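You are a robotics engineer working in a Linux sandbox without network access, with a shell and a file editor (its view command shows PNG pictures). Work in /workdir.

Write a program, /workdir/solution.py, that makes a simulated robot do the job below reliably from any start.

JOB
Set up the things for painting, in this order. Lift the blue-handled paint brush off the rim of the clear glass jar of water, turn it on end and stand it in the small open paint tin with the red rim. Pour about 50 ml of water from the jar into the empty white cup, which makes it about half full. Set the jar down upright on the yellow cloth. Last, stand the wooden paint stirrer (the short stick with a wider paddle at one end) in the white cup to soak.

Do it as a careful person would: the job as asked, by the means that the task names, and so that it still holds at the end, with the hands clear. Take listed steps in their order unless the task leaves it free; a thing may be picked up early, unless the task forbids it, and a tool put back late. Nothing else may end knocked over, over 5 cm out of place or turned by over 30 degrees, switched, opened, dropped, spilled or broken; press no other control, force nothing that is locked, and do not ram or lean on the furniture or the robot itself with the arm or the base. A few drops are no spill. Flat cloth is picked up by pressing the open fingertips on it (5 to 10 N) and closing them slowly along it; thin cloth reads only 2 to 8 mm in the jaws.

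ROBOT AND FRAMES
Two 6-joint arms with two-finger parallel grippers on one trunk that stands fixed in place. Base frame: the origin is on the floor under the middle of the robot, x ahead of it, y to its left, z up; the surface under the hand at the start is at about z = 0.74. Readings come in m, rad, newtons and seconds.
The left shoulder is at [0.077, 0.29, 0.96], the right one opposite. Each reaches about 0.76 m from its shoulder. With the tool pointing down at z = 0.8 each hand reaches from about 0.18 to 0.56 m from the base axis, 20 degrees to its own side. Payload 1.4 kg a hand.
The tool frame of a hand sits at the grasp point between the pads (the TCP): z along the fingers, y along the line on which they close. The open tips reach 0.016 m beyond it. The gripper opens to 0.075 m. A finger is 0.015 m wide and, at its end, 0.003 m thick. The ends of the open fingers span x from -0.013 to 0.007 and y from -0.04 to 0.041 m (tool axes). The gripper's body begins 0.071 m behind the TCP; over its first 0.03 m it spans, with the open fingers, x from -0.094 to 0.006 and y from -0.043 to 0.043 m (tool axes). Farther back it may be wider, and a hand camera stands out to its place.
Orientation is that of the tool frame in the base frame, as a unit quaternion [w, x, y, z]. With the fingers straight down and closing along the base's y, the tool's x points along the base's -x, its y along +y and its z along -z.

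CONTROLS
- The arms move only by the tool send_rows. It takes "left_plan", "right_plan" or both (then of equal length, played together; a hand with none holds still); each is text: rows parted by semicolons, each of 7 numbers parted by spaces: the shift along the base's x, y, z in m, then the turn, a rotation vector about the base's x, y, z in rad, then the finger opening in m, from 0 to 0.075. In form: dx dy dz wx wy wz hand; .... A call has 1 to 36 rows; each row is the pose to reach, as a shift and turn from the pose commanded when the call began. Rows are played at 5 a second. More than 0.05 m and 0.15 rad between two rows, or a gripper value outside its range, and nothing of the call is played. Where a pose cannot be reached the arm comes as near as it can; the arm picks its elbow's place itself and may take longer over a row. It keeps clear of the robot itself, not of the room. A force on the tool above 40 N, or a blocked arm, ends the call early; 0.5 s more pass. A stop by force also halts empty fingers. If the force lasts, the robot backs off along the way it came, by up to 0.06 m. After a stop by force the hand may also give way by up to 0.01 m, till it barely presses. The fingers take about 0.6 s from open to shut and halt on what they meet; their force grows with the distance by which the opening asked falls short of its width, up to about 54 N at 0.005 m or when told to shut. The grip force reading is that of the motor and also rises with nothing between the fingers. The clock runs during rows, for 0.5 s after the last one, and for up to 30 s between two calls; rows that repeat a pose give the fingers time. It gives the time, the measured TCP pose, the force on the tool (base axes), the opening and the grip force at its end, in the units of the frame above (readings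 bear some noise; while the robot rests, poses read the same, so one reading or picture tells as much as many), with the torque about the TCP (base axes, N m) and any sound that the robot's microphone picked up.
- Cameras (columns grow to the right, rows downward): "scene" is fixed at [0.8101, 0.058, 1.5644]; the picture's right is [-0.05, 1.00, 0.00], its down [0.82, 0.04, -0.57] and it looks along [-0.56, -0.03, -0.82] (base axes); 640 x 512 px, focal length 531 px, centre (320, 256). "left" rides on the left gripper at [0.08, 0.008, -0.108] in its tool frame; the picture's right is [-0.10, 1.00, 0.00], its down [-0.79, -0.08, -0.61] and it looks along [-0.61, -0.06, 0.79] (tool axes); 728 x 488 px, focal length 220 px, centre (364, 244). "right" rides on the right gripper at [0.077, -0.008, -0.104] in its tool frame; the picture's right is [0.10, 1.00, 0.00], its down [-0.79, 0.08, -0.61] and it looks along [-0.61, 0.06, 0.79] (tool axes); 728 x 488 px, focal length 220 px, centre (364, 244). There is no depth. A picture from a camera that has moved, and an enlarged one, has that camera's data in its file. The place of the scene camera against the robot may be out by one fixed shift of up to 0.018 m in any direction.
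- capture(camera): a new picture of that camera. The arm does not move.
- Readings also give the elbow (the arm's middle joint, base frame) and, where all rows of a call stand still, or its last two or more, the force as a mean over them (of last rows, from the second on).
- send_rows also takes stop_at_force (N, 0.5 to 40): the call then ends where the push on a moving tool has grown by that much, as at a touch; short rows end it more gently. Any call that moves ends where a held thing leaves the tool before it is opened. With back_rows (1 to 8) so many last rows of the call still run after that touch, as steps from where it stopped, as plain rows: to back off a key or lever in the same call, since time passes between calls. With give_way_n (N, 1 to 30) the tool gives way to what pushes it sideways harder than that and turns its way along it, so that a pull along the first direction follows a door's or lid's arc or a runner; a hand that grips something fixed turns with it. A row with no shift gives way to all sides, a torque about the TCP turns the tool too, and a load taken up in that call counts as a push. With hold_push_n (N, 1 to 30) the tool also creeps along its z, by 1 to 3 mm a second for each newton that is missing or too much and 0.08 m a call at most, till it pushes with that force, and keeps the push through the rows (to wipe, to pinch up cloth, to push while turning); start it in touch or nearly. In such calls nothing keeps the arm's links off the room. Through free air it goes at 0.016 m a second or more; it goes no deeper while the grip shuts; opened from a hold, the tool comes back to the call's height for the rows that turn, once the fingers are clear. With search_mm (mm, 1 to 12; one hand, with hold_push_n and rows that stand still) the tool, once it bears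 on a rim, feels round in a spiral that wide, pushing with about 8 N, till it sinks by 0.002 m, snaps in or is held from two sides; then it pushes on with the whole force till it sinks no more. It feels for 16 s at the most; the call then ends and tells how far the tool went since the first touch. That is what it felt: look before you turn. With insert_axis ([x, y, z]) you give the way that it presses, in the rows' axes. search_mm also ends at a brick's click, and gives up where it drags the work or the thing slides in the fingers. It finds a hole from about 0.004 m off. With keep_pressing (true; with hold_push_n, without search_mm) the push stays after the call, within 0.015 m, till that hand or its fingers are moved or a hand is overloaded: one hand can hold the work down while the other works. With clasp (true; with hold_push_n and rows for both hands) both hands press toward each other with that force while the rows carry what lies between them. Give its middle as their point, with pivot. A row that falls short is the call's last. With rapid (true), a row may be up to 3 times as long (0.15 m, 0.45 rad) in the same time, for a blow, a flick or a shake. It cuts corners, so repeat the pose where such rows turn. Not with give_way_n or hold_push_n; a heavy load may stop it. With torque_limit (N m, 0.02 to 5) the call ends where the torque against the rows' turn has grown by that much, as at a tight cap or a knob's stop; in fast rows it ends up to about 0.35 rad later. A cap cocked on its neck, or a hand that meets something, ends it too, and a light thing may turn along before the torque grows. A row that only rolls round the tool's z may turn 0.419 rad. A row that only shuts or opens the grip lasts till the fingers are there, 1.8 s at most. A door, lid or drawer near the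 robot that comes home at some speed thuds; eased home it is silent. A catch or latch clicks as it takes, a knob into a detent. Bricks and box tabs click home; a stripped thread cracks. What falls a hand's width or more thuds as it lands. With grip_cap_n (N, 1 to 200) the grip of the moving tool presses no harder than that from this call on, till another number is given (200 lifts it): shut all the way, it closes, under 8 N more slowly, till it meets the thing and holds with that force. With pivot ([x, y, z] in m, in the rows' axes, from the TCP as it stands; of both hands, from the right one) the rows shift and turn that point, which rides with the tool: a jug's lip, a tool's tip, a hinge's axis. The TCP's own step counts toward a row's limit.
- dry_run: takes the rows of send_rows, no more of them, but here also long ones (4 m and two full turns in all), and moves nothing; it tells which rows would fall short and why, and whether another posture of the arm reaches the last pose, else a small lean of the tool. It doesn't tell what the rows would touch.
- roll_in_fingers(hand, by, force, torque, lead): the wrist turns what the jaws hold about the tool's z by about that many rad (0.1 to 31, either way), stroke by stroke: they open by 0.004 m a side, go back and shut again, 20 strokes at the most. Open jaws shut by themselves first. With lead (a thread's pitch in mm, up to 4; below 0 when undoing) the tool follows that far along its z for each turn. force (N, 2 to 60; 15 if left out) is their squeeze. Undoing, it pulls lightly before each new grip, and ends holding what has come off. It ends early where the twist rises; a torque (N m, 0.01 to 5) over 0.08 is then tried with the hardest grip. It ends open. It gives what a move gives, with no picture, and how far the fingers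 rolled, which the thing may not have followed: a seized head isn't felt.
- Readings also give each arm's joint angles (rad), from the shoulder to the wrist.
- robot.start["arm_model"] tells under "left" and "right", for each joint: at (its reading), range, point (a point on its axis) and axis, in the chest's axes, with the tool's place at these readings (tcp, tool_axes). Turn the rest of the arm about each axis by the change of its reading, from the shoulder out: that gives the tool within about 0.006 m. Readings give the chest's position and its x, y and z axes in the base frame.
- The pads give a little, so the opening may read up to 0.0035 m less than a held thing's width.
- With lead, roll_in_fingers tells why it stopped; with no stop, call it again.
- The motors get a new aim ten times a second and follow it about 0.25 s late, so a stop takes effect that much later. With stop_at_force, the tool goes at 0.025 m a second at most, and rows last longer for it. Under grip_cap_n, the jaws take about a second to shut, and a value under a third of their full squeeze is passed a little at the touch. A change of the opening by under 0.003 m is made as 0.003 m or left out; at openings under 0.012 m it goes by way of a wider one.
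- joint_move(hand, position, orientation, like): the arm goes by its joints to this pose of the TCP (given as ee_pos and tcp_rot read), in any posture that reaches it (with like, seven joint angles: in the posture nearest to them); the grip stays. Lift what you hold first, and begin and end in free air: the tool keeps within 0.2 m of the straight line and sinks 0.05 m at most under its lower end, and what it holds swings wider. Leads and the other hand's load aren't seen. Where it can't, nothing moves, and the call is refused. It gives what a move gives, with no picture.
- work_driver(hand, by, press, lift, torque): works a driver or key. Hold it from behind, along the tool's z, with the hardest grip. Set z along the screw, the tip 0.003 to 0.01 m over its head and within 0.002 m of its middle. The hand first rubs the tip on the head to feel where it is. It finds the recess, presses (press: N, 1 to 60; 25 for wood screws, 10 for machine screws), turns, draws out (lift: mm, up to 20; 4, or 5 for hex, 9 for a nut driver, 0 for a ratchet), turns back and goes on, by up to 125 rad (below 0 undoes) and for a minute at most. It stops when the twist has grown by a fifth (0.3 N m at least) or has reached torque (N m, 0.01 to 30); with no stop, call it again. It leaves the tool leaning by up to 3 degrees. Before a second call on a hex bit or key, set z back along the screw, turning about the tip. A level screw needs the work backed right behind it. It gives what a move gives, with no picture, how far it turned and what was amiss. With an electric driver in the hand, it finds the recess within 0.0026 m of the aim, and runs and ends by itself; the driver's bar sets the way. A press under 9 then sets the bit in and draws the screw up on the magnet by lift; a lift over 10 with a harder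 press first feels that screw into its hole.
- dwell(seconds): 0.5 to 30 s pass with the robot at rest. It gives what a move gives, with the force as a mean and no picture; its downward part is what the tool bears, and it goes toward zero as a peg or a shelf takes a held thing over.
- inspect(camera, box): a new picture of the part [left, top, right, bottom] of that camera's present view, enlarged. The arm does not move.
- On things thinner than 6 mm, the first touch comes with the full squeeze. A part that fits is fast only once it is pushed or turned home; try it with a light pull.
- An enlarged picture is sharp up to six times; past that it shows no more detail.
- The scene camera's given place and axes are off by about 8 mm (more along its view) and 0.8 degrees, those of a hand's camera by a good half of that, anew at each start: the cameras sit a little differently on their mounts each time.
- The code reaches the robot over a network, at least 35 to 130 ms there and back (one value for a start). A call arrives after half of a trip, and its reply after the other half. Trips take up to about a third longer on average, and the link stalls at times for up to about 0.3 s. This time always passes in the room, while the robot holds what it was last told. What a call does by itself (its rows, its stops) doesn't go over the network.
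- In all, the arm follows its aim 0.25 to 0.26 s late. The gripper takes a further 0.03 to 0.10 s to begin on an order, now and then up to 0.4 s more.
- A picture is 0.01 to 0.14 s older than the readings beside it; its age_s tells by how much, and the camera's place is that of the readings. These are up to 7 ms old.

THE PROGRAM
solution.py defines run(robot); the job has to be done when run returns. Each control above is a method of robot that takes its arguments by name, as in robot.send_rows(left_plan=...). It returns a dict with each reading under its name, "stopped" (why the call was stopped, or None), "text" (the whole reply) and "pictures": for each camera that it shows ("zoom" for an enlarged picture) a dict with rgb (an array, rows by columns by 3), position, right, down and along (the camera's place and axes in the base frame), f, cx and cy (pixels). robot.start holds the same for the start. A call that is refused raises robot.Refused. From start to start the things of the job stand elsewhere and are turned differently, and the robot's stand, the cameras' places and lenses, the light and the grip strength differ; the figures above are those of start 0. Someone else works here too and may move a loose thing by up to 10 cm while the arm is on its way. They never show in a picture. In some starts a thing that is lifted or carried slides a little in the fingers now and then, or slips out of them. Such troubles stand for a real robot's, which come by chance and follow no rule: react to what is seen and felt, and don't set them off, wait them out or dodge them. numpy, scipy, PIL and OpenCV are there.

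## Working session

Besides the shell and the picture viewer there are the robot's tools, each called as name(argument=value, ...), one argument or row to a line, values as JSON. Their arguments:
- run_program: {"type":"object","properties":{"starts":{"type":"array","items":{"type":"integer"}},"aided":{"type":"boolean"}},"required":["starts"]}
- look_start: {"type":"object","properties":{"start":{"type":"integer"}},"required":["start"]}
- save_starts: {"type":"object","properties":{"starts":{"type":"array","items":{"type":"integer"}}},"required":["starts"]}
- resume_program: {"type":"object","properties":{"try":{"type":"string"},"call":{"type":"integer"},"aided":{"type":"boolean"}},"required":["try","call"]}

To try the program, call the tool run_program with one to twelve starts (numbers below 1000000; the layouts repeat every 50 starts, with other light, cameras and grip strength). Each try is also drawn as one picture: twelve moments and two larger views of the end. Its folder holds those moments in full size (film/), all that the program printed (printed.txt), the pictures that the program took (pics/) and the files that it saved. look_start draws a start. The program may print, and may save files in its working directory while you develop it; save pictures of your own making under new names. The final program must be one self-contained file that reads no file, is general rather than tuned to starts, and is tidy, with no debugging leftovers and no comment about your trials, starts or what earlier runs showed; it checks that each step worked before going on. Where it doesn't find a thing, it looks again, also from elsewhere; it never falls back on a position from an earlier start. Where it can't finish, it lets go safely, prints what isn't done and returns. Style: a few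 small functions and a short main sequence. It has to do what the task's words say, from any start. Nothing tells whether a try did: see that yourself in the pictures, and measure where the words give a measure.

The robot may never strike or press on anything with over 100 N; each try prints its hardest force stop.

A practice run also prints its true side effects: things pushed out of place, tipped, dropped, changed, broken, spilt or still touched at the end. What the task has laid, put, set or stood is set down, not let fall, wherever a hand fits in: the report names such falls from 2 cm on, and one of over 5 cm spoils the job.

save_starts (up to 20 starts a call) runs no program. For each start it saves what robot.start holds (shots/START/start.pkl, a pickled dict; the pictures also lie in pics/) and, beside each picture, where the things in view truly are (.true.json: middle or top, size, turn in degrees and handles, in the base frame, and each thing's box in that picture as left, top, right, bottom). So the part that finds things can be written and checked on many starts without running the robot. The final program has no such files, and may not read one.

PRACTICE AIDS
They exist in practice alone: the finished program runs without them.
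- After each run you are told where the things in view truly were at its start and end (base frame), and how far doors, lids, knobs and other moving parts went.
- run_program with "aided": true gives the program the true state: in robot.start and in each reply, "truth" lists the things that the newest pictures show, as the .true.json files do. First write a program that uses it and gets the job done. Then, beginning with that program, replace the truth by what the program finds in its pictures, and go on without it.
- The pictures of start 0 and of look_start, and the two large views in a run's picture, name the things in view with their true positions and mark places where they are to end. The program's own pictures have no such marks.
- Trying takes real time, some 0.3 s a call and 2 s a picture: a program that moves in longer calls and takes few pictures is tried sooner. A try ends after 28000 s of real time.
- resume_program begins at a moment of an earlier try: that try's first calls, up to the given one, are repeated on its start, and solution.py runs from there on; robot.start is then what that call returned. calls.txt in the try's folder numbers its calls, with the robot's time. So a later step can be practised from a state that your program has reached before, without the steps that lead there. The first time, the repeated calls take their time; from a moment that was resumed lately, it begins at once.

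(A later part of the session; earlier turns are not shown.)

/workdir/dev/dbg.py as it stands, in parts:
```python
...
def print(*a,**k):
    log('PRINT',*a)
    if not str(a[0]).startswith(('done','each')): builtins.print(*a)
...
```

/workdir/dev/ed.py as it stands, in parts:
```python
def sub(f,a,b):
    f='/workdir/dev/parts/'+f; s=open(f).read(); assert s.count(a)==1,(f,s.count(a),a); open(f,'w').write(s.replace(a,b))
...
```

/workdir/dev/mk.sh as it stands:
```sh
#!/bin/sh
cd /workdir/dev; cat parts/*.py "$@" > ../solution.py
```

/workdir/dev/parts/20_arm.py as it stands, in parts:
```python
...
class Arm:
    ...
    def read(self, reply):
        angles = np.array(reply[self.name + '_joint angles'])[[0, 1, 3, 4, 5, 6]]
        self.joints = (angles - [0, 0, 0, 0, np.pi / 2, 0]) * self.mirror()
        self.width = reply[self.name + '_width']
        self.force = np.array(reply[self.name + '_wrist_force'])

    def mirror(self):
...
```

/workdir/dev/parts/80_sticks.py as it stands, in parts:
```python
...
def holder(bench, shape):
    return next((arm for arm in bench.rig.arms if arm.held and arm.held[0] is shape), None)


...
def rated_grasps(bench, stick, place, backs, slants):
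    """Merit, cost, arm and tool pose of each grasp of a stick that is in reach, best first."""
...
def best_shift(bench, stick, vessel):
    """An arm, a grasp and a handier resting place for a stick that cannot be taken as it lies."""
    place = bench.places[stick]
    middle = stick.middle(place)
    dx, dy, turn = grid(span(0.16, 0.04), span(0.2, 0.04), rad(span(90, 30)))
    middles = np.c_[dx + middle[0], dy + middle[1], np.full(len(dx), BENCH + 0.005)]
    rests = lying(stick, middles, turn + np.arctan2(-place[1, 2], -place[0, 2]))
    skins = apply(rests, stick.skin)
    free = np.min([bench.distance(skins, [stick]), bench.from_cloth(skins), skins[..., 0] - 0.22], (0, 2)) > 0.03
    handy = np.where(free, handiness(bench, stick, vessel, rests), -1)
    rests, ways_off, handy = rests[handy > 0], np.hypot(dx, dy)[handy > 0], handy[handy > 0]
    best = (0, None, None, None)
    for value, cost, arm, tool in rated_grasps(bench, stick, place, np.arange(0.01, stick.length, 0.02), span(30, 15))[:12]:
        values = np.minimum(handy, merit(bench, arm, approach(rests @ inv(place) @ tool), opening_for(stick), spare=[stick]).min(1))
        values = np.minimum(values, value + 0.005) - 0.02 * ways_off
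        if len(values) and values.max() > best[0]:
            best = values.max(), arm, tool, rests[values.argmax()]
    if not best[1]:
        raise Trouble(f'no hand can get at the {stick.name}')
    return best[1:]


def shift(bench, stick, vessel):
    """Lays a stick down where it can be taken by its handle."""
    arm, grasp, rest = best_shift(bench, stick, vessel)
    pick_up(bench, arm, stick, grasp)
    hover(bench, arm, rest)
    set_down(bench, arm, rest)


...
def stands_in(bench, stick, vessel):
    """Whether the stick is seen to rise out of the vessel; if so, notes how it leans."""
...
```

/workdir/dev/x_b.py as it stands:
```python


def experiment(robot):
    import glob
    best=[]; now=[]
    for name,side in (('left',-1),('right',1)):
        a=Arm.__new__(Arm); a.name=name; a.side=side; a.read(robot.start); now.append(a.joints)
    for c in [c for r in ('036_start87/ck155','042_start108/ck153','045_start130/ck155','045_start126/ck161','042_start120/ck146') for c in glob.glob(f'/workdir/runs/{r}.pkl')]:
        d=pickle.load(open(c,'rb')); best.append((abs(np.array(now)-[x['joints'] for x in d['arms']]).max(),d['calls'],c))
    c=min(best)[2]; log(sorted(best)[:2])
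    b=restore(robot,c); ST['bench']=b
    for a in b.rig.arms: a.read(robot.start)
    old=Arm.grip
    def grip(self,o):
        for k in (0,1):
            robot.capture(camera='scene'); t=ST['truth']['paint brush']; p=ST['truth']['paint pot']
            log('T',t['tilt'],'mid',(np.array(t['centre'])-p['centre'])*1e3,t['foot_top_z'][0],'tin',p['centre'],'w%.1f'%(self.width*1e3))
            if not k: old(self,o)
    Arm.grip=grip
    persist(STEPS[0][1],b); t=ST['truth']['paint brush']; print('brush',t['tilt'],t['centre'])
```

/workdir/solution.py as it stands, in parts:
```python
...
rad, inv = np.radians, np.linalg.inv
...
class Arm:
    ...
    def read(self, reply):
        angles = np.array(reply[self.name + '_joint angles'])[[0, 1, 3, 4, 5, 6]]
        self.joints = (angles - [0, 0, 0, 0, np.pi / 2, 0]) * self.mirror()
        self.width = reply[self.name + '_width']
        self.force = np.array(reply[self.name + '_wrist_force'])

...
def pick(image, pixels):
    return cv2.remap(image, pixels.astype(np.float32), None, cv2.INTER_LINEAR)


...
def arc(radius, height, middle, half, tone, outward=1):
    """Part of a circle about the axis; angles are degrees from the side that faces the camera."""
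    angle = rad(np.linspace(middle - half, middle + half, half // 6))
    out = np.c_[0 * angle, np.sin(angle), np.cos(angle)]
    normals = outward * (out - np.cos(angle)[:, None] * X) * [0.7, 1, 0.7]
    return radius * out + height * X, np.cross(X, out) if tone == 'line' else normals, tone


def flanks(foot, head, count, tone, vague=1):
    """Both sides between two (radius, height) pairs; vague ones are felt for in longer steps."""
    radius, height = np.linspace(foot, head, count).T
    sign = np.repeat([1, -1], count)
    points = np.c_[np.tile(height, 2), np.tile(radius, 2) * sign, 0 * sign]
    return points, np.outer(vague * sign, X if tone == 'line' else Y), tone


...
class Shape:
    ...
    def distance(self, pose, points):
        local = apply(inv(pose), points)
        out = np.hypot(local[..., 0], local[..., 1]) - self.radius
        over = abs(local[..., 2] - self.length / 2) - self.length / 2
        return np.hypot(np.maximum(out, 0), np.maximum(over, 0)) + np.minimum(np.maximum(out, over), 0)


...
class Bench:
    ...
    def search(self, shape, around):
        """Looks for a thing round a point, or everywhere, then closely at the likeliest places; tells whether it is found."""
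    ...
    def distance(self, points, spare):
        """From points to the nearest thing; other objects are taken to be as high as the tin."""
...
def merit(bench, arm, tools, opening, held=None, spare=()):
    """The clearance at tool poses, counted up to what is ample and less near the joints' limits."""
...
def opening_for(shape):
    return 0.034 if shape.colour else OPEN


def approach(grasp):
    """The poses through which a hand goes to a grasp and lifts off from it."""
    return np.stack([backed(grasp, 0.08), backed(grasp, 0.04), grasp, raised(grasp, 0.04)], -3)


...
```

```bash
sed -n 1270,1660p /workdir/solution.py
```

```text
def leave_in(bench, arm, vessel, down, leaning):
    """Takes the held stick through these two poses in the vessel, sets it on the floor and lets go."""
    outward = unit((arm.held[0].middle(leaning) - bench.places[vessel][:3, 3]) * (X + Y))
    arm.follow(arm.solve(tool_for(arm, between(arm.held_pose(), down, 25)[1:])), 0.25)
    arm.line(tool_for(arm, leaning), 0.2)
    release(bench, arm, BENCH + VESSEL_FLOOR, STANCE[vessel][2] * outward)
    park(bench, arm)


def put_in(bench, arm, vessel):
    """Turns the held stick on end, lowers it into the vessel and leaves it there."""
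    (stick, grip), planned = arm.held, bench.places[vessel]
    value, poses = best_stance(bench, arm, stick, grip, vessel)
    if value <= 0:
        raise Awkward(f'the {stick.name} cannot be brought to the {vessel.name}')
    travel(bench, arm, tool_for(arm, raised(poses[0], 0.01)))
    poses = inv(planned) @ poses
    for pose in poses[:2]:
        if check_grip(bench, arm) < RECOGNISED:
            raise Awkward(f'the {stick.name} does not sit well in the fingers')
        if np.linalg.norm(gap(grip, arm.held[1])[1]) > rad(12):
            raise Retry(f'the {stick.name} has turned in the fingers')
        arm.reach(tool_for(arm, bench.confirm(vessel) @ pose), 0.3)
    leave_in(bench, arm, vessel, *bench.places[vessel] @ poses[2:4])


def stands_in(bench, stick, vessel):
    """Whether the stick is seen to rise out of the vessel; if so, notes how it leans."""
    place = frame(bench.find(vessel)[:3, 3])
    views = bench.views(stick, place[:3, 3] + stick.length / 2 * Z, 0.1 + stick.length)
    heading, lean, off = grid(rad(np.arange(0, 360, 4)), rad(np.arange(0, 48, 2)), span(0.018, 0.006))
    poses = place @ spin(2, heading) @ slide(off, 0, 0.004) @ spin(1, lean)
    poses = poses[abs(off + vessel.length * np.tan(lean)) < vessel.radius]
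    handle = HANDLE[stick]
    pose = poses[best_of(views, handle.edges, poses, 0.003)[0]]
    pose = refine(views, handle, pose, frame(stick.middle(pose)), [0.006, 0.006, 0.004, 0.08, 0.08, 0])
    stands = certainty(views, handle, pose)[0] >= handle.enough
    if stands:
        bench.places[stick] = pose
    return stands


def take_stick(bench, stick, vessel):
    """Picks a stick up so that it can be stood in the vessel, and tells with which arm."""
    bench.find(stick)
    value, arm, grasp = best_stick_grasp(bench, stick, vessel)
    if value < 0.008:
        shift(bench, stick, vessel)
        raise Retry(f'the {stick.name} had to be laid where it is easier to take')
    pick_up(bench, arm, stick, grasp)
    return arm


def stand_in(bench, stick, vessel):
    """Stands a stick in a vessel, from wherever it is."""
    arm, last = holder(bench, stick), bench.places.get(stick, bench.places[vessel])
    if not arm and vessel.distance(bench.places[vessel], [last[:3, 3]]) < 0.005 and stands_in(bench, stick, vessel):
        return
    bench.find(vessel)
    put_in(bench, arm or take_stick(bench, stick, vessel), vessel)
    if not stands_in(bench, stick, vessel):
        del bench.places[stick]
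        raise Retry(f'the {stick.name} has not stayed in the {vessel.name}')


def has_tipped(bench):
    """Whether the brush has tipped over against the tin's rim; if so, notes its pose with x upward."""
    handle = bench.places[BRUSH] @ [0, 0, 0.13, 1]
    x, y = (handle - bench.places[TIN][:, 3])[:2]
    tipped = np.hypot(x, y) > 0.05
    if tipped:
        bench.places[BRUSH] = frame(handle[:3]) @ spin(2, np.arctan2(-y, -x)) @ spin(1, -TIPPED) @ slide(z=-0.13)
    return tipped


def confirm_tipped(bench, stick):
    """Looks once more at the brush as it leans in the tin, where paint hides all of it but the handle."""
    last, handle = bench.places[stick], HANDLE[stick]
    views = bench.close_views(stick, last)
    bench.places[stick] = refine(views, handle, last, last @ slide(z=0.13), [0.008, 0.008, 0.008, 0.08, 0.08, 0])
    if certainty(views, handle, bench.places[stick])[0] < handle.enough or not has_tipped(bench):
        raise Retry(f'the {stick.name} is not where it was')
    return bench.places[stick]


def righting(bench, place):
    """The poses in which the brush, tipped over to this place, is swung upright and set on the tin's floor."""
    return stances(TIN, bench.places[TIN], np.arctan2(place[1, 0], place[0, 0]), 0)[2:]


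def best_righting_grasp(bench):
    """The merit, arm and grasp for that; best are jaws that close on the brush's flat sides, which aligns it."""
    place = bench.places[BRUSH]
    poses = righting(bench, place)
    grasps = stick_grasps(BRUSH, place, [0.024, 0.034], [10, 20, 30, 40, 50], np.arange(0, 360, 15))[0]
    swing = np.vstack([between(place, poses[0], 4), poses[1:]]) @ inv(place) @ grasps[:, None]
    tools = np.hstack([approach(grasps)[:, :2], swing, backed(swing[:, -1:], 0.07)])
    values = np.array([merit(bench, arm, tools, opening_for(BRUSH), spare=[BRUSH]).min(1) for arm in bench.rig.arms])
    ranks = values + 0.006 * (values > 0.008) * abs(grasps[:, :3, 1] @ place[:3, 0])
    side, best = np.unravel_index(ranks.argmax(), ranks.shape)
    return values[side, best], bench.rig.arms[side], grasps[best]


def stand_brush(bench):
    """Stands the brush in the tin. If it tips over, it is righted where a hand can do so with the bristles in the tin."""
    stand_in(bench, BRUSH, TIN)
    while bench.rightings < 2 and has_tipped(bench):
        bench.rightings += 1
        value, arm, grasp = best_righting_grasp(bench)
        if value > 0.008:
            print('the brush has tipped over against the rim; righting it')
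            take_hold(bench, arm, BRUSH, grasp, confirm_tipped)
            leave_in(bench, arm, TIN, *righting(bench, arm.held_pose())[:2])
            stand_in(bench, BRUSH, TIN)


# ---------------------------------------------------------------- the water

BORE, LIP, JAR_FLOOR = 0.0295, 0.0265, 0.003
WANTED, TOO_LITTLE = 50, 42         # millilitres
CLING, WEIR = 15.0, 0.34            # ml that stand above the lip at rest; ml/s for each further ml ** 1.5
POUR_RATE, ROW = rad(7), 0.2        # rad/s; seconds


def gauge(bench, pose):
    """From each camera, the millilitres in the upright jar by the ring of the surface, and how far to trust that."""
    heights, readings = np.arange(0.02, 0.072, 0.00025), []
    for view in bench.close_views(JAR, pose):
        near = nudge(scatter(3000, [0.005] * 3 + [0] * 3)) @ pose
        seen = frame(near[best_of([view], JAR.edges, near, 0.001)[:10], :3, 3].mean(0), pose[:3, :3])
        scores = fits(view, [arc(BORE, 0, 0, 175, 'line')], frame(apply(seen, np.outer(heights, Z))), 0.0008)[0]
        flat = 1 - unit(view.eye - JAR.middle(pose))[2] ** 2
        readings.append((1e6 * np.pi * BORE ** 2 * (heights[scores.argmax()] - JAR_FLOOR), max(scores.max(), 0) * flat))
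    return readings


def middle_reading(readings):
    values, trust = np.transpose(sorted(readings))
    return np.interp(trust.sum() / 2, np.cumsum(trust) - trust / 2, values)


def cup_bore(height):
    return 0.0183 + height / 8


def water_in_cup(bench):
    """The millilitres in the cup, by the water line on its far wall; None if no line is seen."""
    place = bench.places[CUP]
    view = bench.close_views(CUP, place)[0]
    pose = refine([view], CUP, place, place, [0.006, 0.006, 0, 0, 0, 0])
    heights = np.arange(0.012, 0.052, 0.00025)
    scores = [fits(view, [arc(cup_bore(height), height, 180, 45, 'line')], pose[None], 0.001)[0, 0] for height in heights]
    if max(scores) > 0.55:
        return 1e6 * np.pi * 8 / 3 * (cup_bore(heights[np.argmax(scores)]) ** 3 - cup_bore(0) ** 3)
    return None


def capacity(tilts):
    """The millilitres that fit into the jar at these tilts."""
    across, height = grid(span(BORE, 0.0005), np.arange(JAR_FLOOR, JAR.length, 0.0005) + 0.00025)
    chord = 2 * np.sqrt(np.maximum(np.interp(height, [0.07, 0.082], [BORE, LIP]) ** 2 - across ** 2, 0))
    below = (height - JAR.length) * np.cos(tilts[:, None]) < (across - LIP) * np.sin(tilts[:, None])
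    return 1e6 * 0.0005 ** 2 * (below @ chord)


def stroke(water, portion):
    """The tilts, row by row, that pour a portion in one steady go; a trickle would run down the glass."""
    tilts = rad(np.arange(0, 95, 0.5))
    holds = capacity(tilts) + CLING
    first = tilts[np.argmax(holds < water)] - rad(8)
    for last in tilts[tilts > first + rad(10)]:
        rows = np.r_[np.arange(last, first, -POUR_RATE * ROW)[::-1], np.linspace(last, first - rad(5), 8)]
        left = water
        for hold in np.interp(np.arange(0, len(rows), 0.1), np.arange(len(rows)), np.interp(rows, tilts, holds)):
            left -= 0.1 * ROW * WEIR * max(left - hold, 0) ** 1.5
        if water - left > portion - 1:
            break
    return rows


# ---------------------------------------------------------------- the jar

TILTS = rad([0, 20, 40, 60, 80])
LIP_AHEAD = 0.003       # of the cup's middle, as a weak stream curls back under the lip
SHOULDER = 0.062        # gripped higher up than this, the jar is held where it narrows


def pouring(cup, way, tilt):
    """Poses of the jar with its lip over the cup, high enough to clear the cup's rim.

    The way is the heading of the pour, and how far the jar is turned about itself from it.
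    """
    height = (0.011 + (CUP.radius + LIP_AHEAD) * np.cos(tilt)) / np.sin(np.maximum(tilt, 0.01))
    return (frame(cup[:3, 3]) @ spin(2, way[0]) @ slide(LIP_AHEAD, 0, CUP.length + np.minimum(height, JAR.length + 0.035))
            @ spin(1, tilt) @ slide(-0.028, 0, -JAR.length) @ spin(2, way[1]))


def central(values):
    """Merits by heading, with a slight gain for having good neighbours."""
    return values + 0.1 * (values > 0) * np.minimum(np.roll(values, 1, 0), np.roll(values, -1, 0)).clip(0)


def best_pour(bench, arm, grip, start):
    """The merit of the best way to pour with the jar so gripped, coming from the tool pose start, and that way."""
    way = np.array(grid(HEADINGS, rad(span(90, 30))))
    tools = pouring(bench.places[CUP], way[..., None], TILTS) @ inv(grip)
    values = np.minimum(merit(bench, arm, tools, 2 * JAR.radius, spare=[JAR]),
                        merit(bench, arm, tools, 2 * JAR.radius, (JAR, grip), spare=[JAR, CUP])).min(1)
    ranks = central(values.reshape(len(HEADINGS), -1)).ravel()
    ranks += (values > 0) * (directness(arm, start, tools[:, 0]) + 0.003 * (np.pi / 2 - abs(way[1])))
    return values[ranks.argmax()], way[:, ranks.argmax()]


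def best_on_cloth(bench, arm, grip, start):
    spots, insets = bench.cloth
    return best_rest(bench, arm, (JAR, grip), start, spots, 0.15 * (insets.max() - insets))


def best_jar_grasp(bench):
    """The arm and grasp with which the jar is best poured from, if that is yet to do, and set on the cloth."""
    place, options = frame(bench.places[JAR][:3, 3]), []
    for arm, down, flip in itertools.product(bench.rig.arms, rad([31, 37, 45, 55]), (0, np.pi)):
        grasp = slide(z=0.048) @ spin(1, np.pi / 2 + down) @ spin(2, flip) @ slide(0.003, 0, 0)
        values = central(merit(bench, arm, approach(place @ spin(2, HEADINGS) @ grasp), OPEN, spare=[JAR]).min(1))
        for heading in HEADINGS[(values > 0) & (values >= np.roll(values, 1)) & (values > np.roll(values, -1))]:
            stages, tools = [values[HEADINGS == heading][0]], [place @ spin(2, heading) @ grasp]
            if bench.poured < TOO_LITTLE:
                value, way = best_pour(bench, arm, inv(grasp), tools[-1])
                stages, tools = stages + [value], tools + [pouring(bench.places[CUP], way, 0) @ grasp]
            value, rest = best_on_cloth(bench, arm, inv(grasp), tools[-1])
            stages, tools = stages + [value], tools + [rest @ grasp]
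            direct = min(directness(arm, *pair) for pair in zip(tools, tools[1:]))
            if min(stages) > 0:
                options.append((min(stages) + 0.1 * sum(stages) + direct - 0.002 * down * flip, arm, heading, grasp))
    if not options:
        raise Trouble('no hand can take the jar to the cup and the cloth')
    _, arm, heading, grasp = max(options, key=lambda option: option[0])
    bench.places[JAR] = place @ spin(2, heading)
    return arm, bench.places[JAR] @ grasp


def take_jar(bench):
    """The arm that holds the jar, after picking it up if need be."""
    arm = holder(bench, JAR)
    if not arm:
        bench.readings += gauge(bench, bench.find(JAR))
        bench.find_cloth()
        arm, grasp = best_jar_grasp(bench)
        pick_up(bench, arm, JAR, grasp)
    return arm


def check_tilt(bench, arm):
    """Measures how far the tipped jar truly leans, as each degree changes what runs out."""
    check_grip(bench, arm, turning=False)
    pose, angles = arm.held_pose(), rad(span(9, 0.5))
    about = pointing(JAR.middle(pose), pose[:3, 2], -Z)
    turned, scores = about @ spin(1, angles) @ inv(about) @ pose, -0.6 * abs(angles) - 0.02 * (abs(angles) > 0.001)
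    for view in bench.close_views(JAR, pose):
        shifts = frame(np.transpose(grid(span(0.004, 0.0005), span(0.004, 0.0005))) @ view.pose[:3, :2].T)
        poses = (shifts @ turned[:, None]).reshape(-1, 4, 4)
        scores += fits(view, JAR.edges[:3], poses, 0.0012)[0].reshape(len(angles), -1).max(1)
    arm.held = JAR, inv(arm.pose()) @ turned[scores.argmax()]


def pour_portion(bench, arm, portion, shortfall):
    """Takes the jar to the cup, pours from it and rights it again; tells what was in it before."""
    value, way = best_pour(bench, arm, arm.held[1], arm.pose())
    if value <= 0:
        raise Awkward('the jar cannot be tipped over the cup')

    def joints(tilts):
        return arm.solve(tool_for(arm, pouring(bench.places[CUP], way, tilts)))

    travel(bench, arm, tool_for(arm, pouring(bench.confirm(CUP), way, 0)), 0.6)
    arm.line(tool_for(arm, pouring(bench.confirm(CUP), way, 0)), 0.3)
    if check_grip(bench, arm) < JAR.enough or inv(arm.held[1])[2, 3] > SHOULDER:
        raise Awkward('the jar does not sit well in the fingers')
    water = middle_reading(bench.readings + gauge(bench, arm.held_pose()))
    tilts = stroke(water - shortfall, portion)
    try:
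        arm.follow(joints(np.linspace(0, tilts[0], 25)), 0.5)
        check_tilt(bench, arm)
        arm.line(tool_for(arm, pouring(bench.confirm(CUP), way, tilts[0])), 0.3)
        bench.readings = []
        arm.play(joints(tilts))
        bench.rig.robot.dwell(seconds=2)
    finally:
        if arm.held:
            arm.follow(joints(np.linspace(np.arccos(arm.held_pose()[2, 2]), 0, 25)), 0.5)
    return water


def pour(bench):
    """Pours into the cup, and adds to it if that gave too little."""
    bench.find(CUP)
    arm, shortfall = take_jar(bench), 0
    for _ in range(3):
        before = pour_portion(bench, arm, WANTED - bench.poured, shortfall)
        uncover(bench, arm, CUP.middle(bench.places[CUP]))
        bench.readings = gauge(bench, arm.held_pose())
        bench.poured = water_in_cup(bench) or bench.poured + before - middle_reading(bench.readings)
        print(f'the cup holds about {bench.poured:.0f} ml')
        if bench.poured >= TOO_LITTLE:
            return
        shortfall += 0.2 * min(WANTED - bench.poured, 15)
    raise Trouble(f'only {bench.poured:.0f} ml have got into the cup')


def set_jar_down(bench):
    """Sets the jar on the cloth."""
    arm = take_jar(bench)
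    bench.find_cloth()
    value, rest = best_on_cloth(bench, arm, arm.held[1], arm.pose())
    if value <= 0:
        raise Awkward('the jar cannot be brought to the cloth')
    hover(bench, arm, rest)
    if not bench.on_cloth(rest):
        raise Retry('the cloth is not where it was')
    set_down(bench, arm, rest)
    park(bench, arm)
    if not bench.on_cloth(bench.find(JAR)):
        raise Retry('the jar is not well on the cloth')


# ---------------------------------------------------------------- the job

STEPS = [('stand the brush in the tin', stand_brush),
         ('pour 50 ml of water into the cup', pour),
         ('set the jar on the cloth', set_jar_down),
         ('stand the stirrer in the cup', lambda bench: stand_in(bench, STIRRER, CUP))]


def survey(rig):
    bench = Bench(rig)
    for shape in (TIN, CUP, BRUSH):
        bench.find(shape)
    bench.places[JAR] = slide(*BRUSH.middle(bench.places[BRUSH])[:2], BENCH)
    for shape in (JAR, STIRRER):
        bench.find(shape)
    bench.map_clutter()
    bench.find_cloth()
    return bench


def free_hands(bench):
    """Puts down whatever is held and takes both hands out of the way."""
    for arm in bench.rig.arms:
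        if arm.held:
            put_aside(bench, arm)
        park(bench, arm)


def persist(step, bench):
    """Does a step, and takes it up anew where something has moved or slipped."""
    awkward = False
    for _ in range(8):
        try:
            if awkward:
                free_hands(bench)
            return step(bench)
        except (Retry, bench.rig.robot.Refused) as reason:
            print(f'{reason}; trying again')
            awkward = isinstance(reason, Awkward)
    raise Trouble('it went wrong too often')


def run(robot):
    bench, left = None, list(STEPS)
    try:
        rig = Rig(robot)
        calibrate(rig)
        bench = survey(rig)
        while left:
            persist(left[0][1], bench)
            print('done:', left.pop(0)[0])
        for stick, vessel in ((BRUSH, TIN), (STIRRER, CUP)):
            if not stands_in(bench, stick, vessel):
                raise Trouble(f'the {stick.name} no longer stands in the {vessel.name}')
    except (Trouble, Retry, robot.Refused) as reason:
        print(f'stopping: {reason}', *(f'not done: {name}' for name, _ in left), sep='\n')
        if bench:
            with contextlib.suppress(Trouble):
                persist(free_hands, bench)
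```

```bash
cd /workdir/dev && cat ed.py && python3 - <<'E'
from ed import *
import re
sub('80_sticks.py','''    arm, last = holder(bench, stick), bench.places.get(stick, bench.places[vessel])
    if not arm and vessel.distance(bench.places[vessel], [last[:3, 3]]) < 0.005 and stands_in(bench, stick, vessel):
        return
''','''    arm, last = holder(bench, stick), bench.places.get(stick)
    may_be_in = last is None or vessel.distance(bench.places[vessel], [last[:3, 3]]) < 0.005
    if not arm and may_be_in and stands_in(bench, stick, vessel):
        return
''')
sub('80_sticks.py','def shift(bench, stick, vessel):','def lay_handier(bench, stick, vessel):')
sub('80_sticks.py','        shift(bench, stick, vessel)\n','        lay_handier(bench, stick, vessel)\n')
s=open('parts/70_plan.py').read().rstrip('\n')+'\n\n\n'
open('parts/70_plan.py','w').write(s)
E
./mk.sh; python3 - <<'E'
import ast,re,collections
src=open('/workdir/solution.py').read()
t=ast.parse(src)
names=collections.Counter()
for n in ast.walk(t):
    if isinstance(n,ast.Name) and isinstance(n.ctx,ast.Load): names[n.id]+=1
    if isinstance(n,ast.Attribute) and isinstance(n.ctx,ast.Load): names[n.attr]+=1
for n in ast.walk(t):
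    if isinstance(n,(ast.FunctionDef,ast.ClassDef)) and not names[n.name]: print('unused def',n.name)
    if isinstance(n,ast.Name) and isinstance(n.ctx,ast.Store) and not names[n.id] and n.id!='_': print('unused name',n.id,n.lineno)
    if isinstance(n,ast.Attribute) and isinstance(n.ctx,ast.Store) and not names[n.attr]: print('unused attr',n.attr,n.lineno)
    if isinstance(n,(ast.Import,ast.ImportFrom)):
        for a in n.names:
            if not names[a.asname or a.name]: print('unused import',a.name)
for f in ast.walk(t):
    if isinstance(f,ast.FunctionDef):
        loads={n.id for n in ast.walk(f) if isinstance(n,ast.Name) and isinstance(n.ctx,ast.Load)}
        for a in f.args.args:
            if a.arg not in loads and a.arg!='self': print('unused arg',f.name,a.arg)
        for n in ast.walk(f):
            if isinstance(n,ast.Name) and isinstance(n.ctx,ast.Store) and n.id not in loads and n.id!='_': print('unused local',f.name,n.id)
L=src.split('\n')
for i,l in enumerate(L):
    if (l.startswith(('def ','class ','# -----'))) and i>2 and not (L[i-1]=='' and L[i-2]=='') and not L[i-2].startswith('#') and not L[i-1].startswith(('#','@')): print('spacing',i+1,l)
    if l!=l.rstrip(): print('trail',i+1)
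print(max(map(len,L)), sum(len(l)>125 for l in L))
print([l for l in L if re.search(r'truth|open\(|pickle|imwrite|\.save',l)])
E
```

```text
def sub(f,a,b):
    f='/workdir/dev/parts/'+f; s=open(f).read(); assert s.count(a)==1,(f,s.count(a),a); open(f,'w').write(s.replace(a,b))
def cut(f,a,b,new):
    f='/workdir/dev/parts/'+f; s=open(f).read(); i=s.index(a); j=s.index(b,i+1) if b else len(s); open(f,'w').write(s[:i]+new+s[j:])
unused def run
unused def __init__
unused def __init__
unused def __init__
unused def __init__
unused def __init__
unused attr force 191
unused local best_shift cost
132 6
[]
```

```bash
cd /workdir/dev && grep -n "force" dbg.py fake.py lib.py x_b.py | head; python3 - <<'E'
from ed import *
sub('20_arm.py',"        self.force = np.array(reply[self.name + '_wrist_force'])\n","")
sub('80_sticks.py',"    for value, cost, arm, tool in rated_grasps(bench, stick, place, np.arange(0.01","    for value, _, arm, tool in rated_grasps(bench, stick, place, np.arange(0.01")
E
./mk.sh; python3 -c "
import importlib.util as u
s=u.spec_from_file_location('s','/workdir/solution.py'); m=u.module_from_spec(s); s.loader.exec_module(m); print('ok')"; awk 'length>125{print FILENAME": "NR": "$0}' ../solution.py; cp -r parts parts_bak9
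```

```text
dbg.py:63:wrap('reach',Arm,lambda r,a,t,*_:(r,a.name,gap(a.pose(),t)[0]*1e3,'w%.1f'%(a.width*1e3),a.force))
dbg.py:65:wrap('touch_down',Arm,lambda r,a,*_:(r,(a.pose()@a.held[1] if a.held else a.pose())[:3,3]*1e3,a.force))
ok
../solution.py: 326:             (r - np.maximum(g, b) - abs(g - b)) / 0.12, (b - np.maximum(r, g)) / 0.09, (np.minimum(r, g) - b - abs(r - g)) / 0.1))
../solution.py: 336:                 'white': above * plain / 0.55, 'bright': np.maximum(above * plain - 0.5, 0) / 0.35, 'water': above * plain / 0.2,
../solution.py: 604:     arc(0.0274, 0.085, 0, 175, 'line'), arc(0.0305, 0.003, 0, 80, 'line'), flanks((0.0315, 0.008), (0.0318, 0.068), 9, 'line'),
../solution.py: 630:                 rise = 2.5 * (pick(images[tone], (inside + outside) / 2) * np.dstack([dx ** 2 - dy ** 2, 2 * dx * dy])).sum(2)
../solution.py: 780:         """Looks for a thing round a point, or everywhere, then closely at the likeliest places; tells whether it is found."""
../solution.py: 1255:         values = np.minimum(handy, merit(bench, arm, approach(rests @ inv(place) @ tool), opening_for(stick), spare=[stick]).min(1))
```

```bash
cd /workdir/dev && sed -i 's/,a\.force))/))/' dbg.py && python3 - <<'E'
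from ed import *
import glob
def any_sub(a,b):
    fs=[f for f in glob.glob('parts/*.py') if a in open(f).read()]
    assert len(fs)==1,(a,fs); sub(fs[0][6:],a,b)
any_sub("""            (r - np.maximum(g, b) - abs(g - b)) / 0.12, (b - np.maximum(r, g)) / 0.09, (np.minimum(r, g) - b - abs(r - g)) / 0.1))
""","""            (r - np.maximum(g, b) - abs(g - b)) / 0.12, (b - np.maximum(r, g)) / 0.09,
            (np.minimum(r, g) - b - abs(r - g)) / 0.1))
""")
any_sub("""                'white': above * plain / 0.55, 'bright': np.maximum(above * plain - 0.5, 0) / 0.35, 'water': above * plain / 0.2,
""","""                'white': above * plain / 0.55, 'bright': np.maximum(above * plain - 0.5, 0) / 0.35,
                'water': above * plain / 0.2,
""")
any_sub("""    arc(0.0274, 0.085, 0, 175, 'line'), arc(0.0305, 0.003, 0, 80, 'line'), flanks((0.0315, 0.008), (0.0318, 0.068), 9, 'line'),
""","""    arc(0.0274, 0.085, 0, 175, 'line'), arc(0.0305, 0.003, 0, 80, 'line'),
    flanks((0.0315, 0.008), (0.0318, 0.068), 9, 'line'),
""")
any_sub("""                rise = 2.5 * (pick(images[tone], (inside + outside) / 2) * np.dstack([dx ** 2 - dy ** 2, 2 * dx * dy])).sum(2)
""","""                along = np.dstack([dx ** 2 - dy ** 2, 2 * dx * dy])
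                rise = 2.5 * (pick(images[tone], (inside + outside) / 2) * along).sum(2)
""")
any_sub('"""Looks for a thing round a point, or everywhere, then closely at the likeliest places; tells whether it is found."""','"""Whether a thing is found round a point, or anywhere, on a close look at the likeliest places."""')
any_sub("""        values = np.minimum(handy, merit(bench, arm, approach(rests @ inv(place) @ tool), opening_for(stick), spare=[stick]).min(1))
""","""        tools = approach(rests @ inv(place) @ tool)
        values = np.minimum(handy, merit(bench, arm, tools, opening_for(stick), spare=[stick]).min(1))
""")
E
./mk.sh; python3 -c "
import importlib.util as u
s=u.spec_from_file_location('s','/workdir/solution.py'); m=u.module_from_spec(s); s.loader.exec_module(m); print('ok')"; grep -n "JAR.edges" ../solution.py; rm -rf parts_bak9; cp -r parts parts_bak9
```

```text
ok
1407:        seen = frame(near[best_of([view], JAR.edges, near, 0.001)[:10], :3, 3].mean(0), pose[:3, :3])
1539:        scores += fits(view, JAR.edges[:3], poses, 0.0012)[0].reshape(len(angles), -1).max(1)
```

run_program(
  starts=[40,41,42,43,44],
  aided=false,
)

```text
start 40: the program ran to its end; ended at 380 s after 303 calls; force stops 0; side effects: none; picture: runs/061_start40/film.png
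truly, at the start (base frame, m): paint brush middle [0.506, -0.029, 0.83], turned -90.0 degrees; paint pot middle [0.53, 0.224, 0.763], turned -148.0 degrees; water jar middle [0.505, -0.03, 0.782], turned -90.0 degrees; mixing cup middle [0.431, -0.145, 0.77], turned -165.0 degrees; yellow duster middle [0.723, 0.006, 0.74], its own corners [[0.623, 0.11, 0.741], [0.617, -0.088, 0.741], [0.816, -0.094, 0.742], [0.822, 0.103, 0.741]], 100% lying open; paint stirrer middle [0.362, -0.346, 0.744], turned 12.0 degrees; stray screw middle [0.582, -0.207, 0.742], turned -106.0 degrees; model skip middle [0.63, -0.145, 0.763], turned 0.0 degrees; stray screw middle [0.591, -0.331, 0.742], turned 20.0 degrees
truly, at the end (base frame, m): paint brush middle [0.538, 0.239, 0.823], turned -61.0 degrees; paint pot middle [0.531, 0.225, 0.763], turned -148.0 degrees; water jar middle [0.679, -0.025, 0.783], turned -88.0 degrees; mixing cup middle [0.431, -0.145, 0.77], turned -165.0 degrees; yellow duster middle [0.723, 0.006, 0.74], its own corners [[0.623, 0.11, 0.741], [0.617, -0.088, 0.741], [0.816, -0.094, 0.742], [0.822, 0.103, 0.741]], 100% lying open; paint stirrer middle [0.44, -0.161, 0.797], turned 121.0 degrees; near cab door middle [0.325, -0.695, 0.899], turned to 0.0 degrees (shut 0.0, open 80.0)
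truly, parts that move: near cab door turns from 0 (shut) to 80 (open) degrees: 0 at the start, 0 to 0 on the way, 0 at the end; drill switch turns from 0 (shut) to 24 (open) degrees: -0 at the start, -0 to -0 on the way, -0 at the end
done: stand the brush in the tin
the cup holds about 47 ml
done: pour 50 ml of water into the cup
done: set the jar on the cloth
done: stand the stirrer in the cup

start 41: the program ran to its end; ended at 392 s after 319 calls; force stops 0; side effects: none; picture: runs/061_start41/film.png
truly, at the start (base frame, m): paint brush middle [0.406, 0.121, 0.83], turned -90.0 degrees; paint pot middle [0.423, 0.368, 0.763], turned -144.0 degrees; water jar middle [0.405, 0.12, 0.782], turned -90.0 degrees; mixing cup middle [0.405, 0.026, 0.77], turned 10.0 degrees; yellow duster middle [0.623, 0.156, 0.74], its own corners [[0.523, 0.26, 0.741], [0.517, 0.062, 0.741], [0.716, 0.056, 0.742], [0.722, 0.253, 0.741]], 100% lying open; paint stirrer middle [0.324, -0.112, 0.744], turned 93.0 degrees; model skip middle [0.53, 0.005, 0.763], turned 0.0 degrees; spare floor panel middle [0.545, 0.45, 0.744], turned -90.0 degrees; spare wheel middle [0.52, -0.245, 0.751], turned -90.0 degrees; model timber middle [0.585, -0.138, 0.747], turned -85.0 degrees; model timber middle [0.61, -0.075, 0.747], turned -104.0 degrees; model timber middle [0.6, -0.16, 0.747], turned -86.0 degrees
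truly, at the end (base frame, m): paint brush middle [0.441, 0.386, 0.823], turned -126.0 degrees; paint pot middle [0.43, 0.372, 0.763], turned -144.0 degrees; water jar middle [0.612, 0.179, 0.783], turned -30.0 degrees; mixing cup middle [0.405, 0.026, 0.77], turned 10.0 degrees; yellow duster middle [0.623, 0.156, 0.74], its own corners [[0.523, 0.26, 0.741], [0.517, 0.062, 0.741], [0.716, 0.056, 0.742], [0.722, 0.253, 0.741]], 100% lying open; paint stirrer middle [0.419, 0.015, 0.798], turned 145.0 degrees; near cab door middle [0.225, -0.545, 0.899], turned to 0.0 degrees (shut 0.0, open 80.0); far cab door middle [0.399, -0.545, 0.899], turned to 0.0 degrees (shut 0.0, open 80.0); model truck middle [0.312, -0.757, 0.885], turned -90.0 degrees; spare wheel middle [0.52, -0.245, 0.751], turned -90.0 degrees; green battery middle [0.53, -0.35, 0.75], turned -86.0 degrees
truly, parts that move: far cab door turns from 0 (shut) to 80 (open) degrees: 0 at the start, 0 to 0 on the way, 0 at the end; near cab door turns from 0 (shut) to 80 (open) degrees: 0 at the start, 0 to 0 on the way, 0 at the end; drill switch turns from 0 (shut) to 24 (open) degrees: -0 at the start, -0 to -0 on the way, -0 at the end; truck front wheels turns from 0 (shut) to 360 (open) degrees: -0 at the start, -0 to -0 on the way, -0 at the end
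the brush has tipped over against the rim; righting it
done: stand the brush in the tin
the cup holds about 54 ml
done: pour 50 ml of water into the cup
done: set the jar on the cloth
done: stand the stirrer in the cup

start 42: the program ran to its end; ended at 362 s after 314 calls; force stops 0; side effects: none; picture: runs/061_start42/film.png
truly, at the start (base frame, m): paint brush middle [0.506, -0.029, 0.83], turned -90.0 degrees; paint pot middle [0.404, 0.174, 0.763], turned 31.0 degrees; water jar middle [0.505, -0.03, 0.782], turned -90.0 degrees; mixing cup middle [0.504, -0.135, 0.77], turned 33.0 degrees; yellow duster middle [0.723, 0.006, 0.74], its own corners [[0.623, 0.11, 0.741], [0.617, -0.088, 0.741], [0.816, -0.094, 0.742], [0.822, 0.103, 0.741]], 100% lying open; paint stirrer middle [0.353, -0.184, 0.744], turned 37.0 degrees; model skip middle [0.63, -0.145, 0.763], turned 0.0 degrees
truly, at the end (base frame, m): paint brush middle [0.414, 0.19, 0.823], turned 61.0 degrees; paint pot middle [0.405, 0.176, 0.763], turned 32.0 degrees; water jar middle [0.681, -0.006, 0.783], turned -60.0 degrees; mixing cup middle [0.505, -0.134, 0.77], turned 33.0 degrees; yellow duster middle [0.723, 0.006, 0.74], its own corners [[0.623, 0.11, 0.741], [0.617, -0.088, 0.741], [0.816, -0.094, 0.742], [0.822, 0.103, 0.741]], 100% lying open; paint stirrer middle [0.504, -0.117, 0.798], turned -91.0 degrees; near cab door middle [0.325, -0.695, 0.899], turned to 0.0 degrees (shut 0.0, open 80.0)
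truly, parts that move: near cab door turns from 0 (shut) to 80 (open) degrees: 0 at the start, 0 to 0 on the way, 0 at the end
done: stand the brush in the tin
the cup holds about 48 ml
done: pour 50 ml of water into the cup
done: set the jar on the cloth
done: stand the stirrer in the cup

start 43: the program ran to its end; ended at 380 s after 328 calls; force stops 0; side effects: none; picture: runs/061_start43/film.png
truly, at the start (base frame, m): paint brush middle [0.406, 0.071, 0.83], turned -90.0 degrees; paint pot middle [0.442, 0.214, 0.763], turned -46.0 degrees; water jar middle [0.405, 0.07, 0.782], turned -90.0 degrees; mixing cup middle [0.421, -0.053, 0.77], turned -170.0 degrees; yellow duster middle [0.623, 0.106, 0.74], its own corners [[0.523, 0.21, 0.741], [0.517, 0.012, 0.741], [0.716, 0.006, 0.742], [0.722, 0.203, 0.741]], 100% lying open; paint stirrer middle [0.366, -0.284, 0.744], turned 171.0 degrees; model skip middle [0.53, -0.045, 0.763], turned 0.0 degrees; spare wheel middle [0.52, -0.295, 0.751], turned -90.0 degrees; model timber middle [0.585, -0.188, 0.747], turned -85.0 degrees; model timber middle [0.6, -0.21, 0.747], turned -86.0 degrees; model timber middle [0.61, -0.125, 0.747], turned -104.0 degrees; green battery middle [0.53, -0.4, 0.75], turned -86.0 degrees; spare floor panel middle [0.545, 0.4, 0.744], turned -90.0 degrees
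truly, at the end (base frame, m): paint brush middle [0.456, 0.23, 0.823], turned 26.0 degrees; paint pot middle [0.446, 0.216, 0.763], turned -45.0 degrees; water jar middle [0.593, 0.093, 0.783], turned -116.0 degrees; mixing cup middle [0.422, -0.052, 0.77], turned -170.0 degrees; yellow duster middle [0.623, 0.106, 0.74], its own corners [[0.523, 0.21, 0.741], [0.517, 0.012, 0.741], [0.716, 0.006, 0.742], [0.722, 0.203, 0.741]], 100% lying open; paint stirrer middle [0.44, -0.053, 0.798], turned 171.0 degrees; near cab door middle [0.225, -0.595, 0.899], turned to 0.0 degrees (shut 0.0, open 80.0); far cab door middle [0.399, -0.595, 0.899], turned to 0.0 degrees (shut 0.0, open 80.0); model truck middle [0.312, -0.807, 0.885], turned -90.0 degrees; spare wheel middle [0.52, -0.295, 0.751], turned -90.0 degrees; green battery middle [0.53, -0.4, 0.75], turned -86.0 degrees; spare floor panel middle [0.545, 0.4, 0.744], turned -90.0 degrees
truly, parts that move: far cab door turns from 0 (shut) to 80 (open) degrees: 0 at the start, 0 to 0 on the way, 0 at the end; near cab door turns from 0 (shut) to 80 (open) degrees: 0 at the start, 0 to 0 on the way, 0 at the end; truck front wheels turns from 0 (shut) to 360 (open) degrees: -0 at the start, -0 to -0 on the way, -0 at the end
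done: stand the brush in the tin
the cup holds about 50 ml
done: pour 50 ml of water into the cup
done: set the jar on the cloth
the stirrer is not where it was; trying again
done: stand the stirrer in the cup

start 44: the program ran to its end; ended at 474 s after 397 calls; force stops 0; side effects: none; picture: runs/061_start44/film.png
truly, at the start (base frame, m): paint brush middle [0.406, 0.071, 0.83], turned -90.0 degrees; paint pot middle [0.409, 0.147, 0.763], turned 174.0 degrees; water jar middle [0.405, 0.07, 0.782], turned -90.0 degrees; mixing cup middle [0.432, -0.161, 0.77], turned -119.0 degrees; yellow duster middle [0.623, 0.106, 0.74], its own corners [[0.523, 0.21, 0.741], [0.517, 0.012, 0.741], [0.716, 0.006, 0.742], [0.722, 0.203, 0.741]], 100% lying open; paint stirrer middle [0.321, -0.247, 0.744], turned -61.0 degrees; model skip middle [0.53, -0.045, 0.763], turned 0.0 degrees; spare wheel middle [0.52, -0.295, 0.751], turned -90.0 degrees; spare floor panel middle [0.545, 0.4, 0.744], turned -90.0 degrees; model timber middle [0.585, -0.188, 0.747], turned -85.0 degrees; loading ramp middle [0.52, 0.627, 0.746], turned -90.0 degrees; model timber middle [0.6, -0.21, 0.747], turned -86.0 degrees; model timber middle [0.61, -0.125, 0.747], turned -104.0 degrees; green battery middle [0.53, -0.4, 0.75], turned -86.0 degrees; model pallet middle [0.625, -0.305, 0.745], turned -99.0 degrees; cup of nuts middle [0.655, -0.035, 0.77], turned -90.0 degrees
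truly, at the end (base frame, m): paint brush middle [0.409, 0.119, 0.823], turned 144.0 degrees; paint pot middle [0.405, 0.136, 0.763], turned 175.0 degrees; water jar middle [0.599, 0.099, 0.783], turned -142.0 degrees; mixing cup middle [0.433, -0.16, 0.77], turned -119.0 degrees; yellow duster middle [0.623, 0.106, 0.74], its own corners [[0.523, 0.21, 0.741], [0.517, 0.012, 0.741], [0.716, 0.006, 0.742], [0.722, 0.203, 0.741]], 100% lying open; paint stirrer middle [0.444, -0.173, 0.797], turned 129.0 degrees; near cab door middle [0.225, -0.595, 0.899], turned to 0.0 degrees (shut 0.0, open 80.0); far cab door middle [0.399, -0.595, 0.899], turned to 0.0 degrees (shut 0.0, open 80.0); model truck middle [0.312, -0.807, 0.885], turned -90.0 degrees; stray screw middle [0.491, -0.231, 0.742], turned 20.0 degrees; truck front wheels middle [0.312, -0.615, 0.783], turned to -0.0 degrees (shut 0.0, open 360.0); spare wheel middle [0.52, -0.295, 0.751], turned -90.0 degrees; green battery middle [0.53, -0.4, 0.75], turned -86.0 degrees; spare floor panel middle [0.545, 0.4, 0.744], turned -90.0 degrees
truly, parts that move: far cab door turns from 0 (shut) to 80 (open) degrees: 0 at the start, 0 to 0 on the way, 0 at the end; truck front wheels turns from 0 (shut) to 360 (open) degrees: -0 at the start, -0 to -0 on the way, -0 at the end; near cab door turns from 0 (shut) to 80 (open) degrees: 0 at the start, 0 to 0 on the way, 0 at the end
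the brush has tipped over against the rim; righting it
done: stand the brush in the tin
the cup holds about 53 ml
done: pour 50 ml of water into the cup
done: set the jar on the cloth
the stirrer is not where it was; trying again
the stirrer has slipped out of the fingers; trying again
done: stand the stirrer in the cup
```

View /workdir/runs/061_start40/film.png

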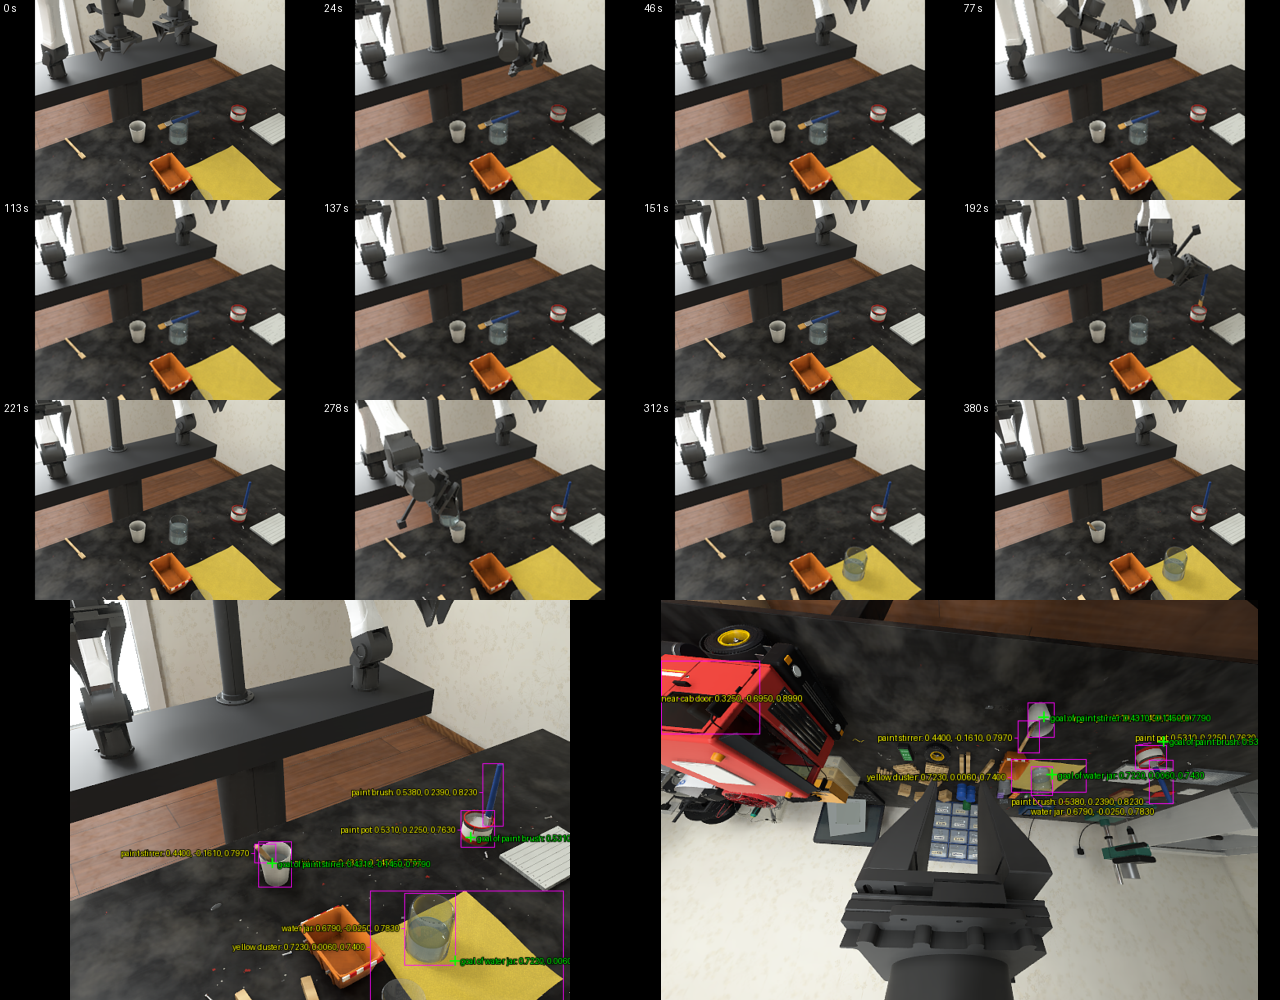

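View /workdir/runs/061_start44/film.png

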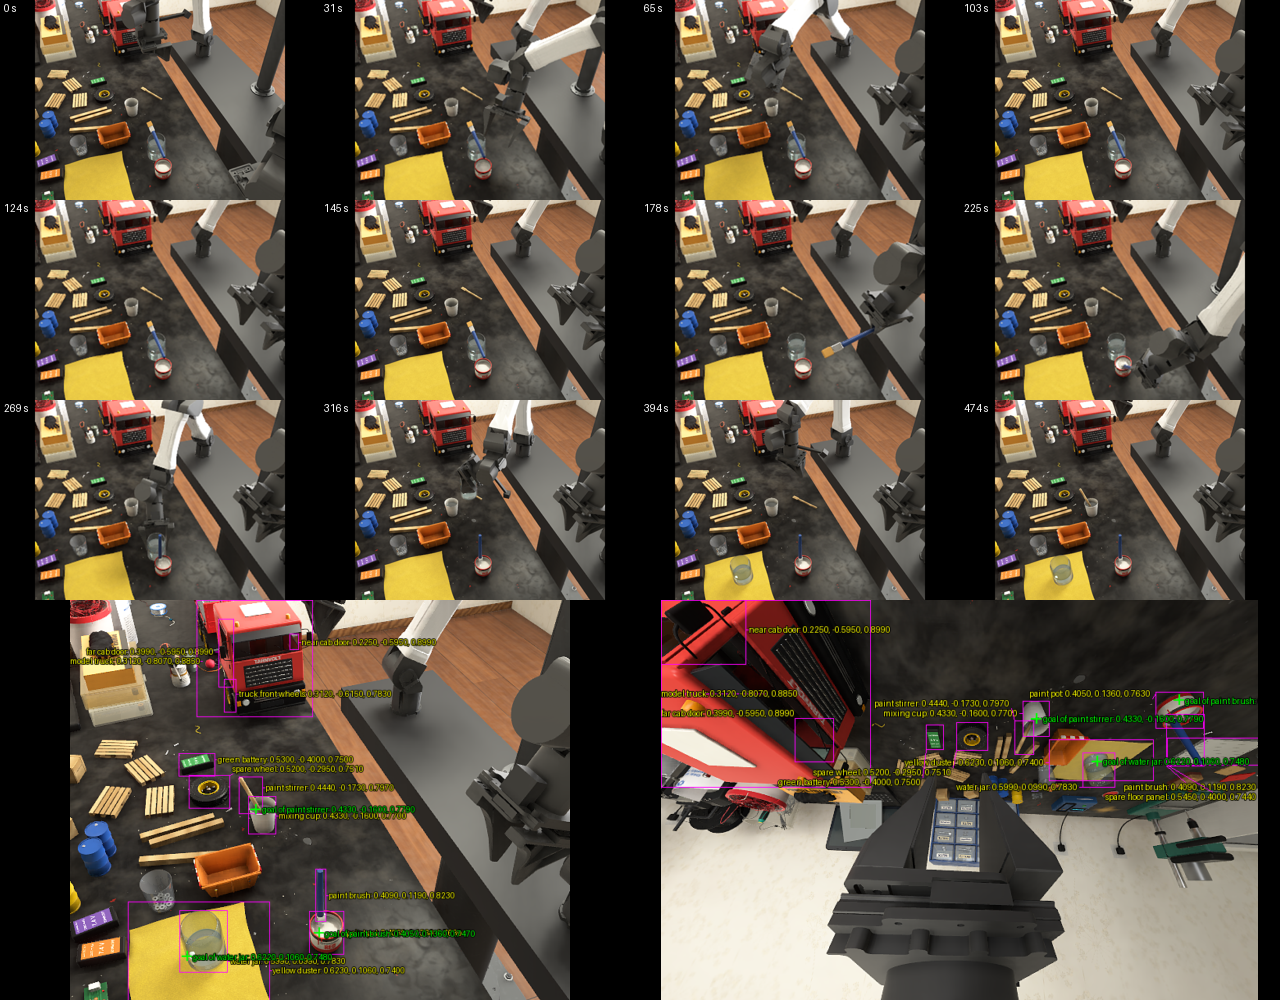

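```bash
cd /workdir; ls runs/061_start44 runs/061_start44/film; ls runs/061_start44/pics | wc -l; cat runs/061_start44/printed.txt; cat dev/show.py; md5sum solution.py
```

```text
runs/061_start44:
calls.txt
film
film.png
pics
printed.txt
solution.py

runs/061_start44/film:
00_0s.png
01_31s.png
02_65s.png
03_103s.png
04_124s.png
05_145s.png
06_178s.png
07_225s.png
08_269s.png
09_316s.png
10_394s.png
11_474s.png
542
the brush has tipped over against the rim; righting it
done: stand the brush in the tin
the cup holds about 53 ml
done: pour 50 ml of water into the cup
done: set the jar on the cloth
the stirrer is not where it was; trying again
the stirrer has slipped out of the fingers; trying again
done: stand the stirrer in the cup
exec(open('/workdir/dev/lib.py').read())
ims=[]
for a in sys.argv[2:]:
    r,ns=a.split(':'); ims+=Run(r).show(eval('['+ns+']'),not os.environ.get('PLAIN'))
c=int(sys.argv[1]); w=min(1600//c,640); sheet(ims,c,size=(int(w*0.75),w))
f535373f249580e8a13248d350f4ebcc  solution.py
```

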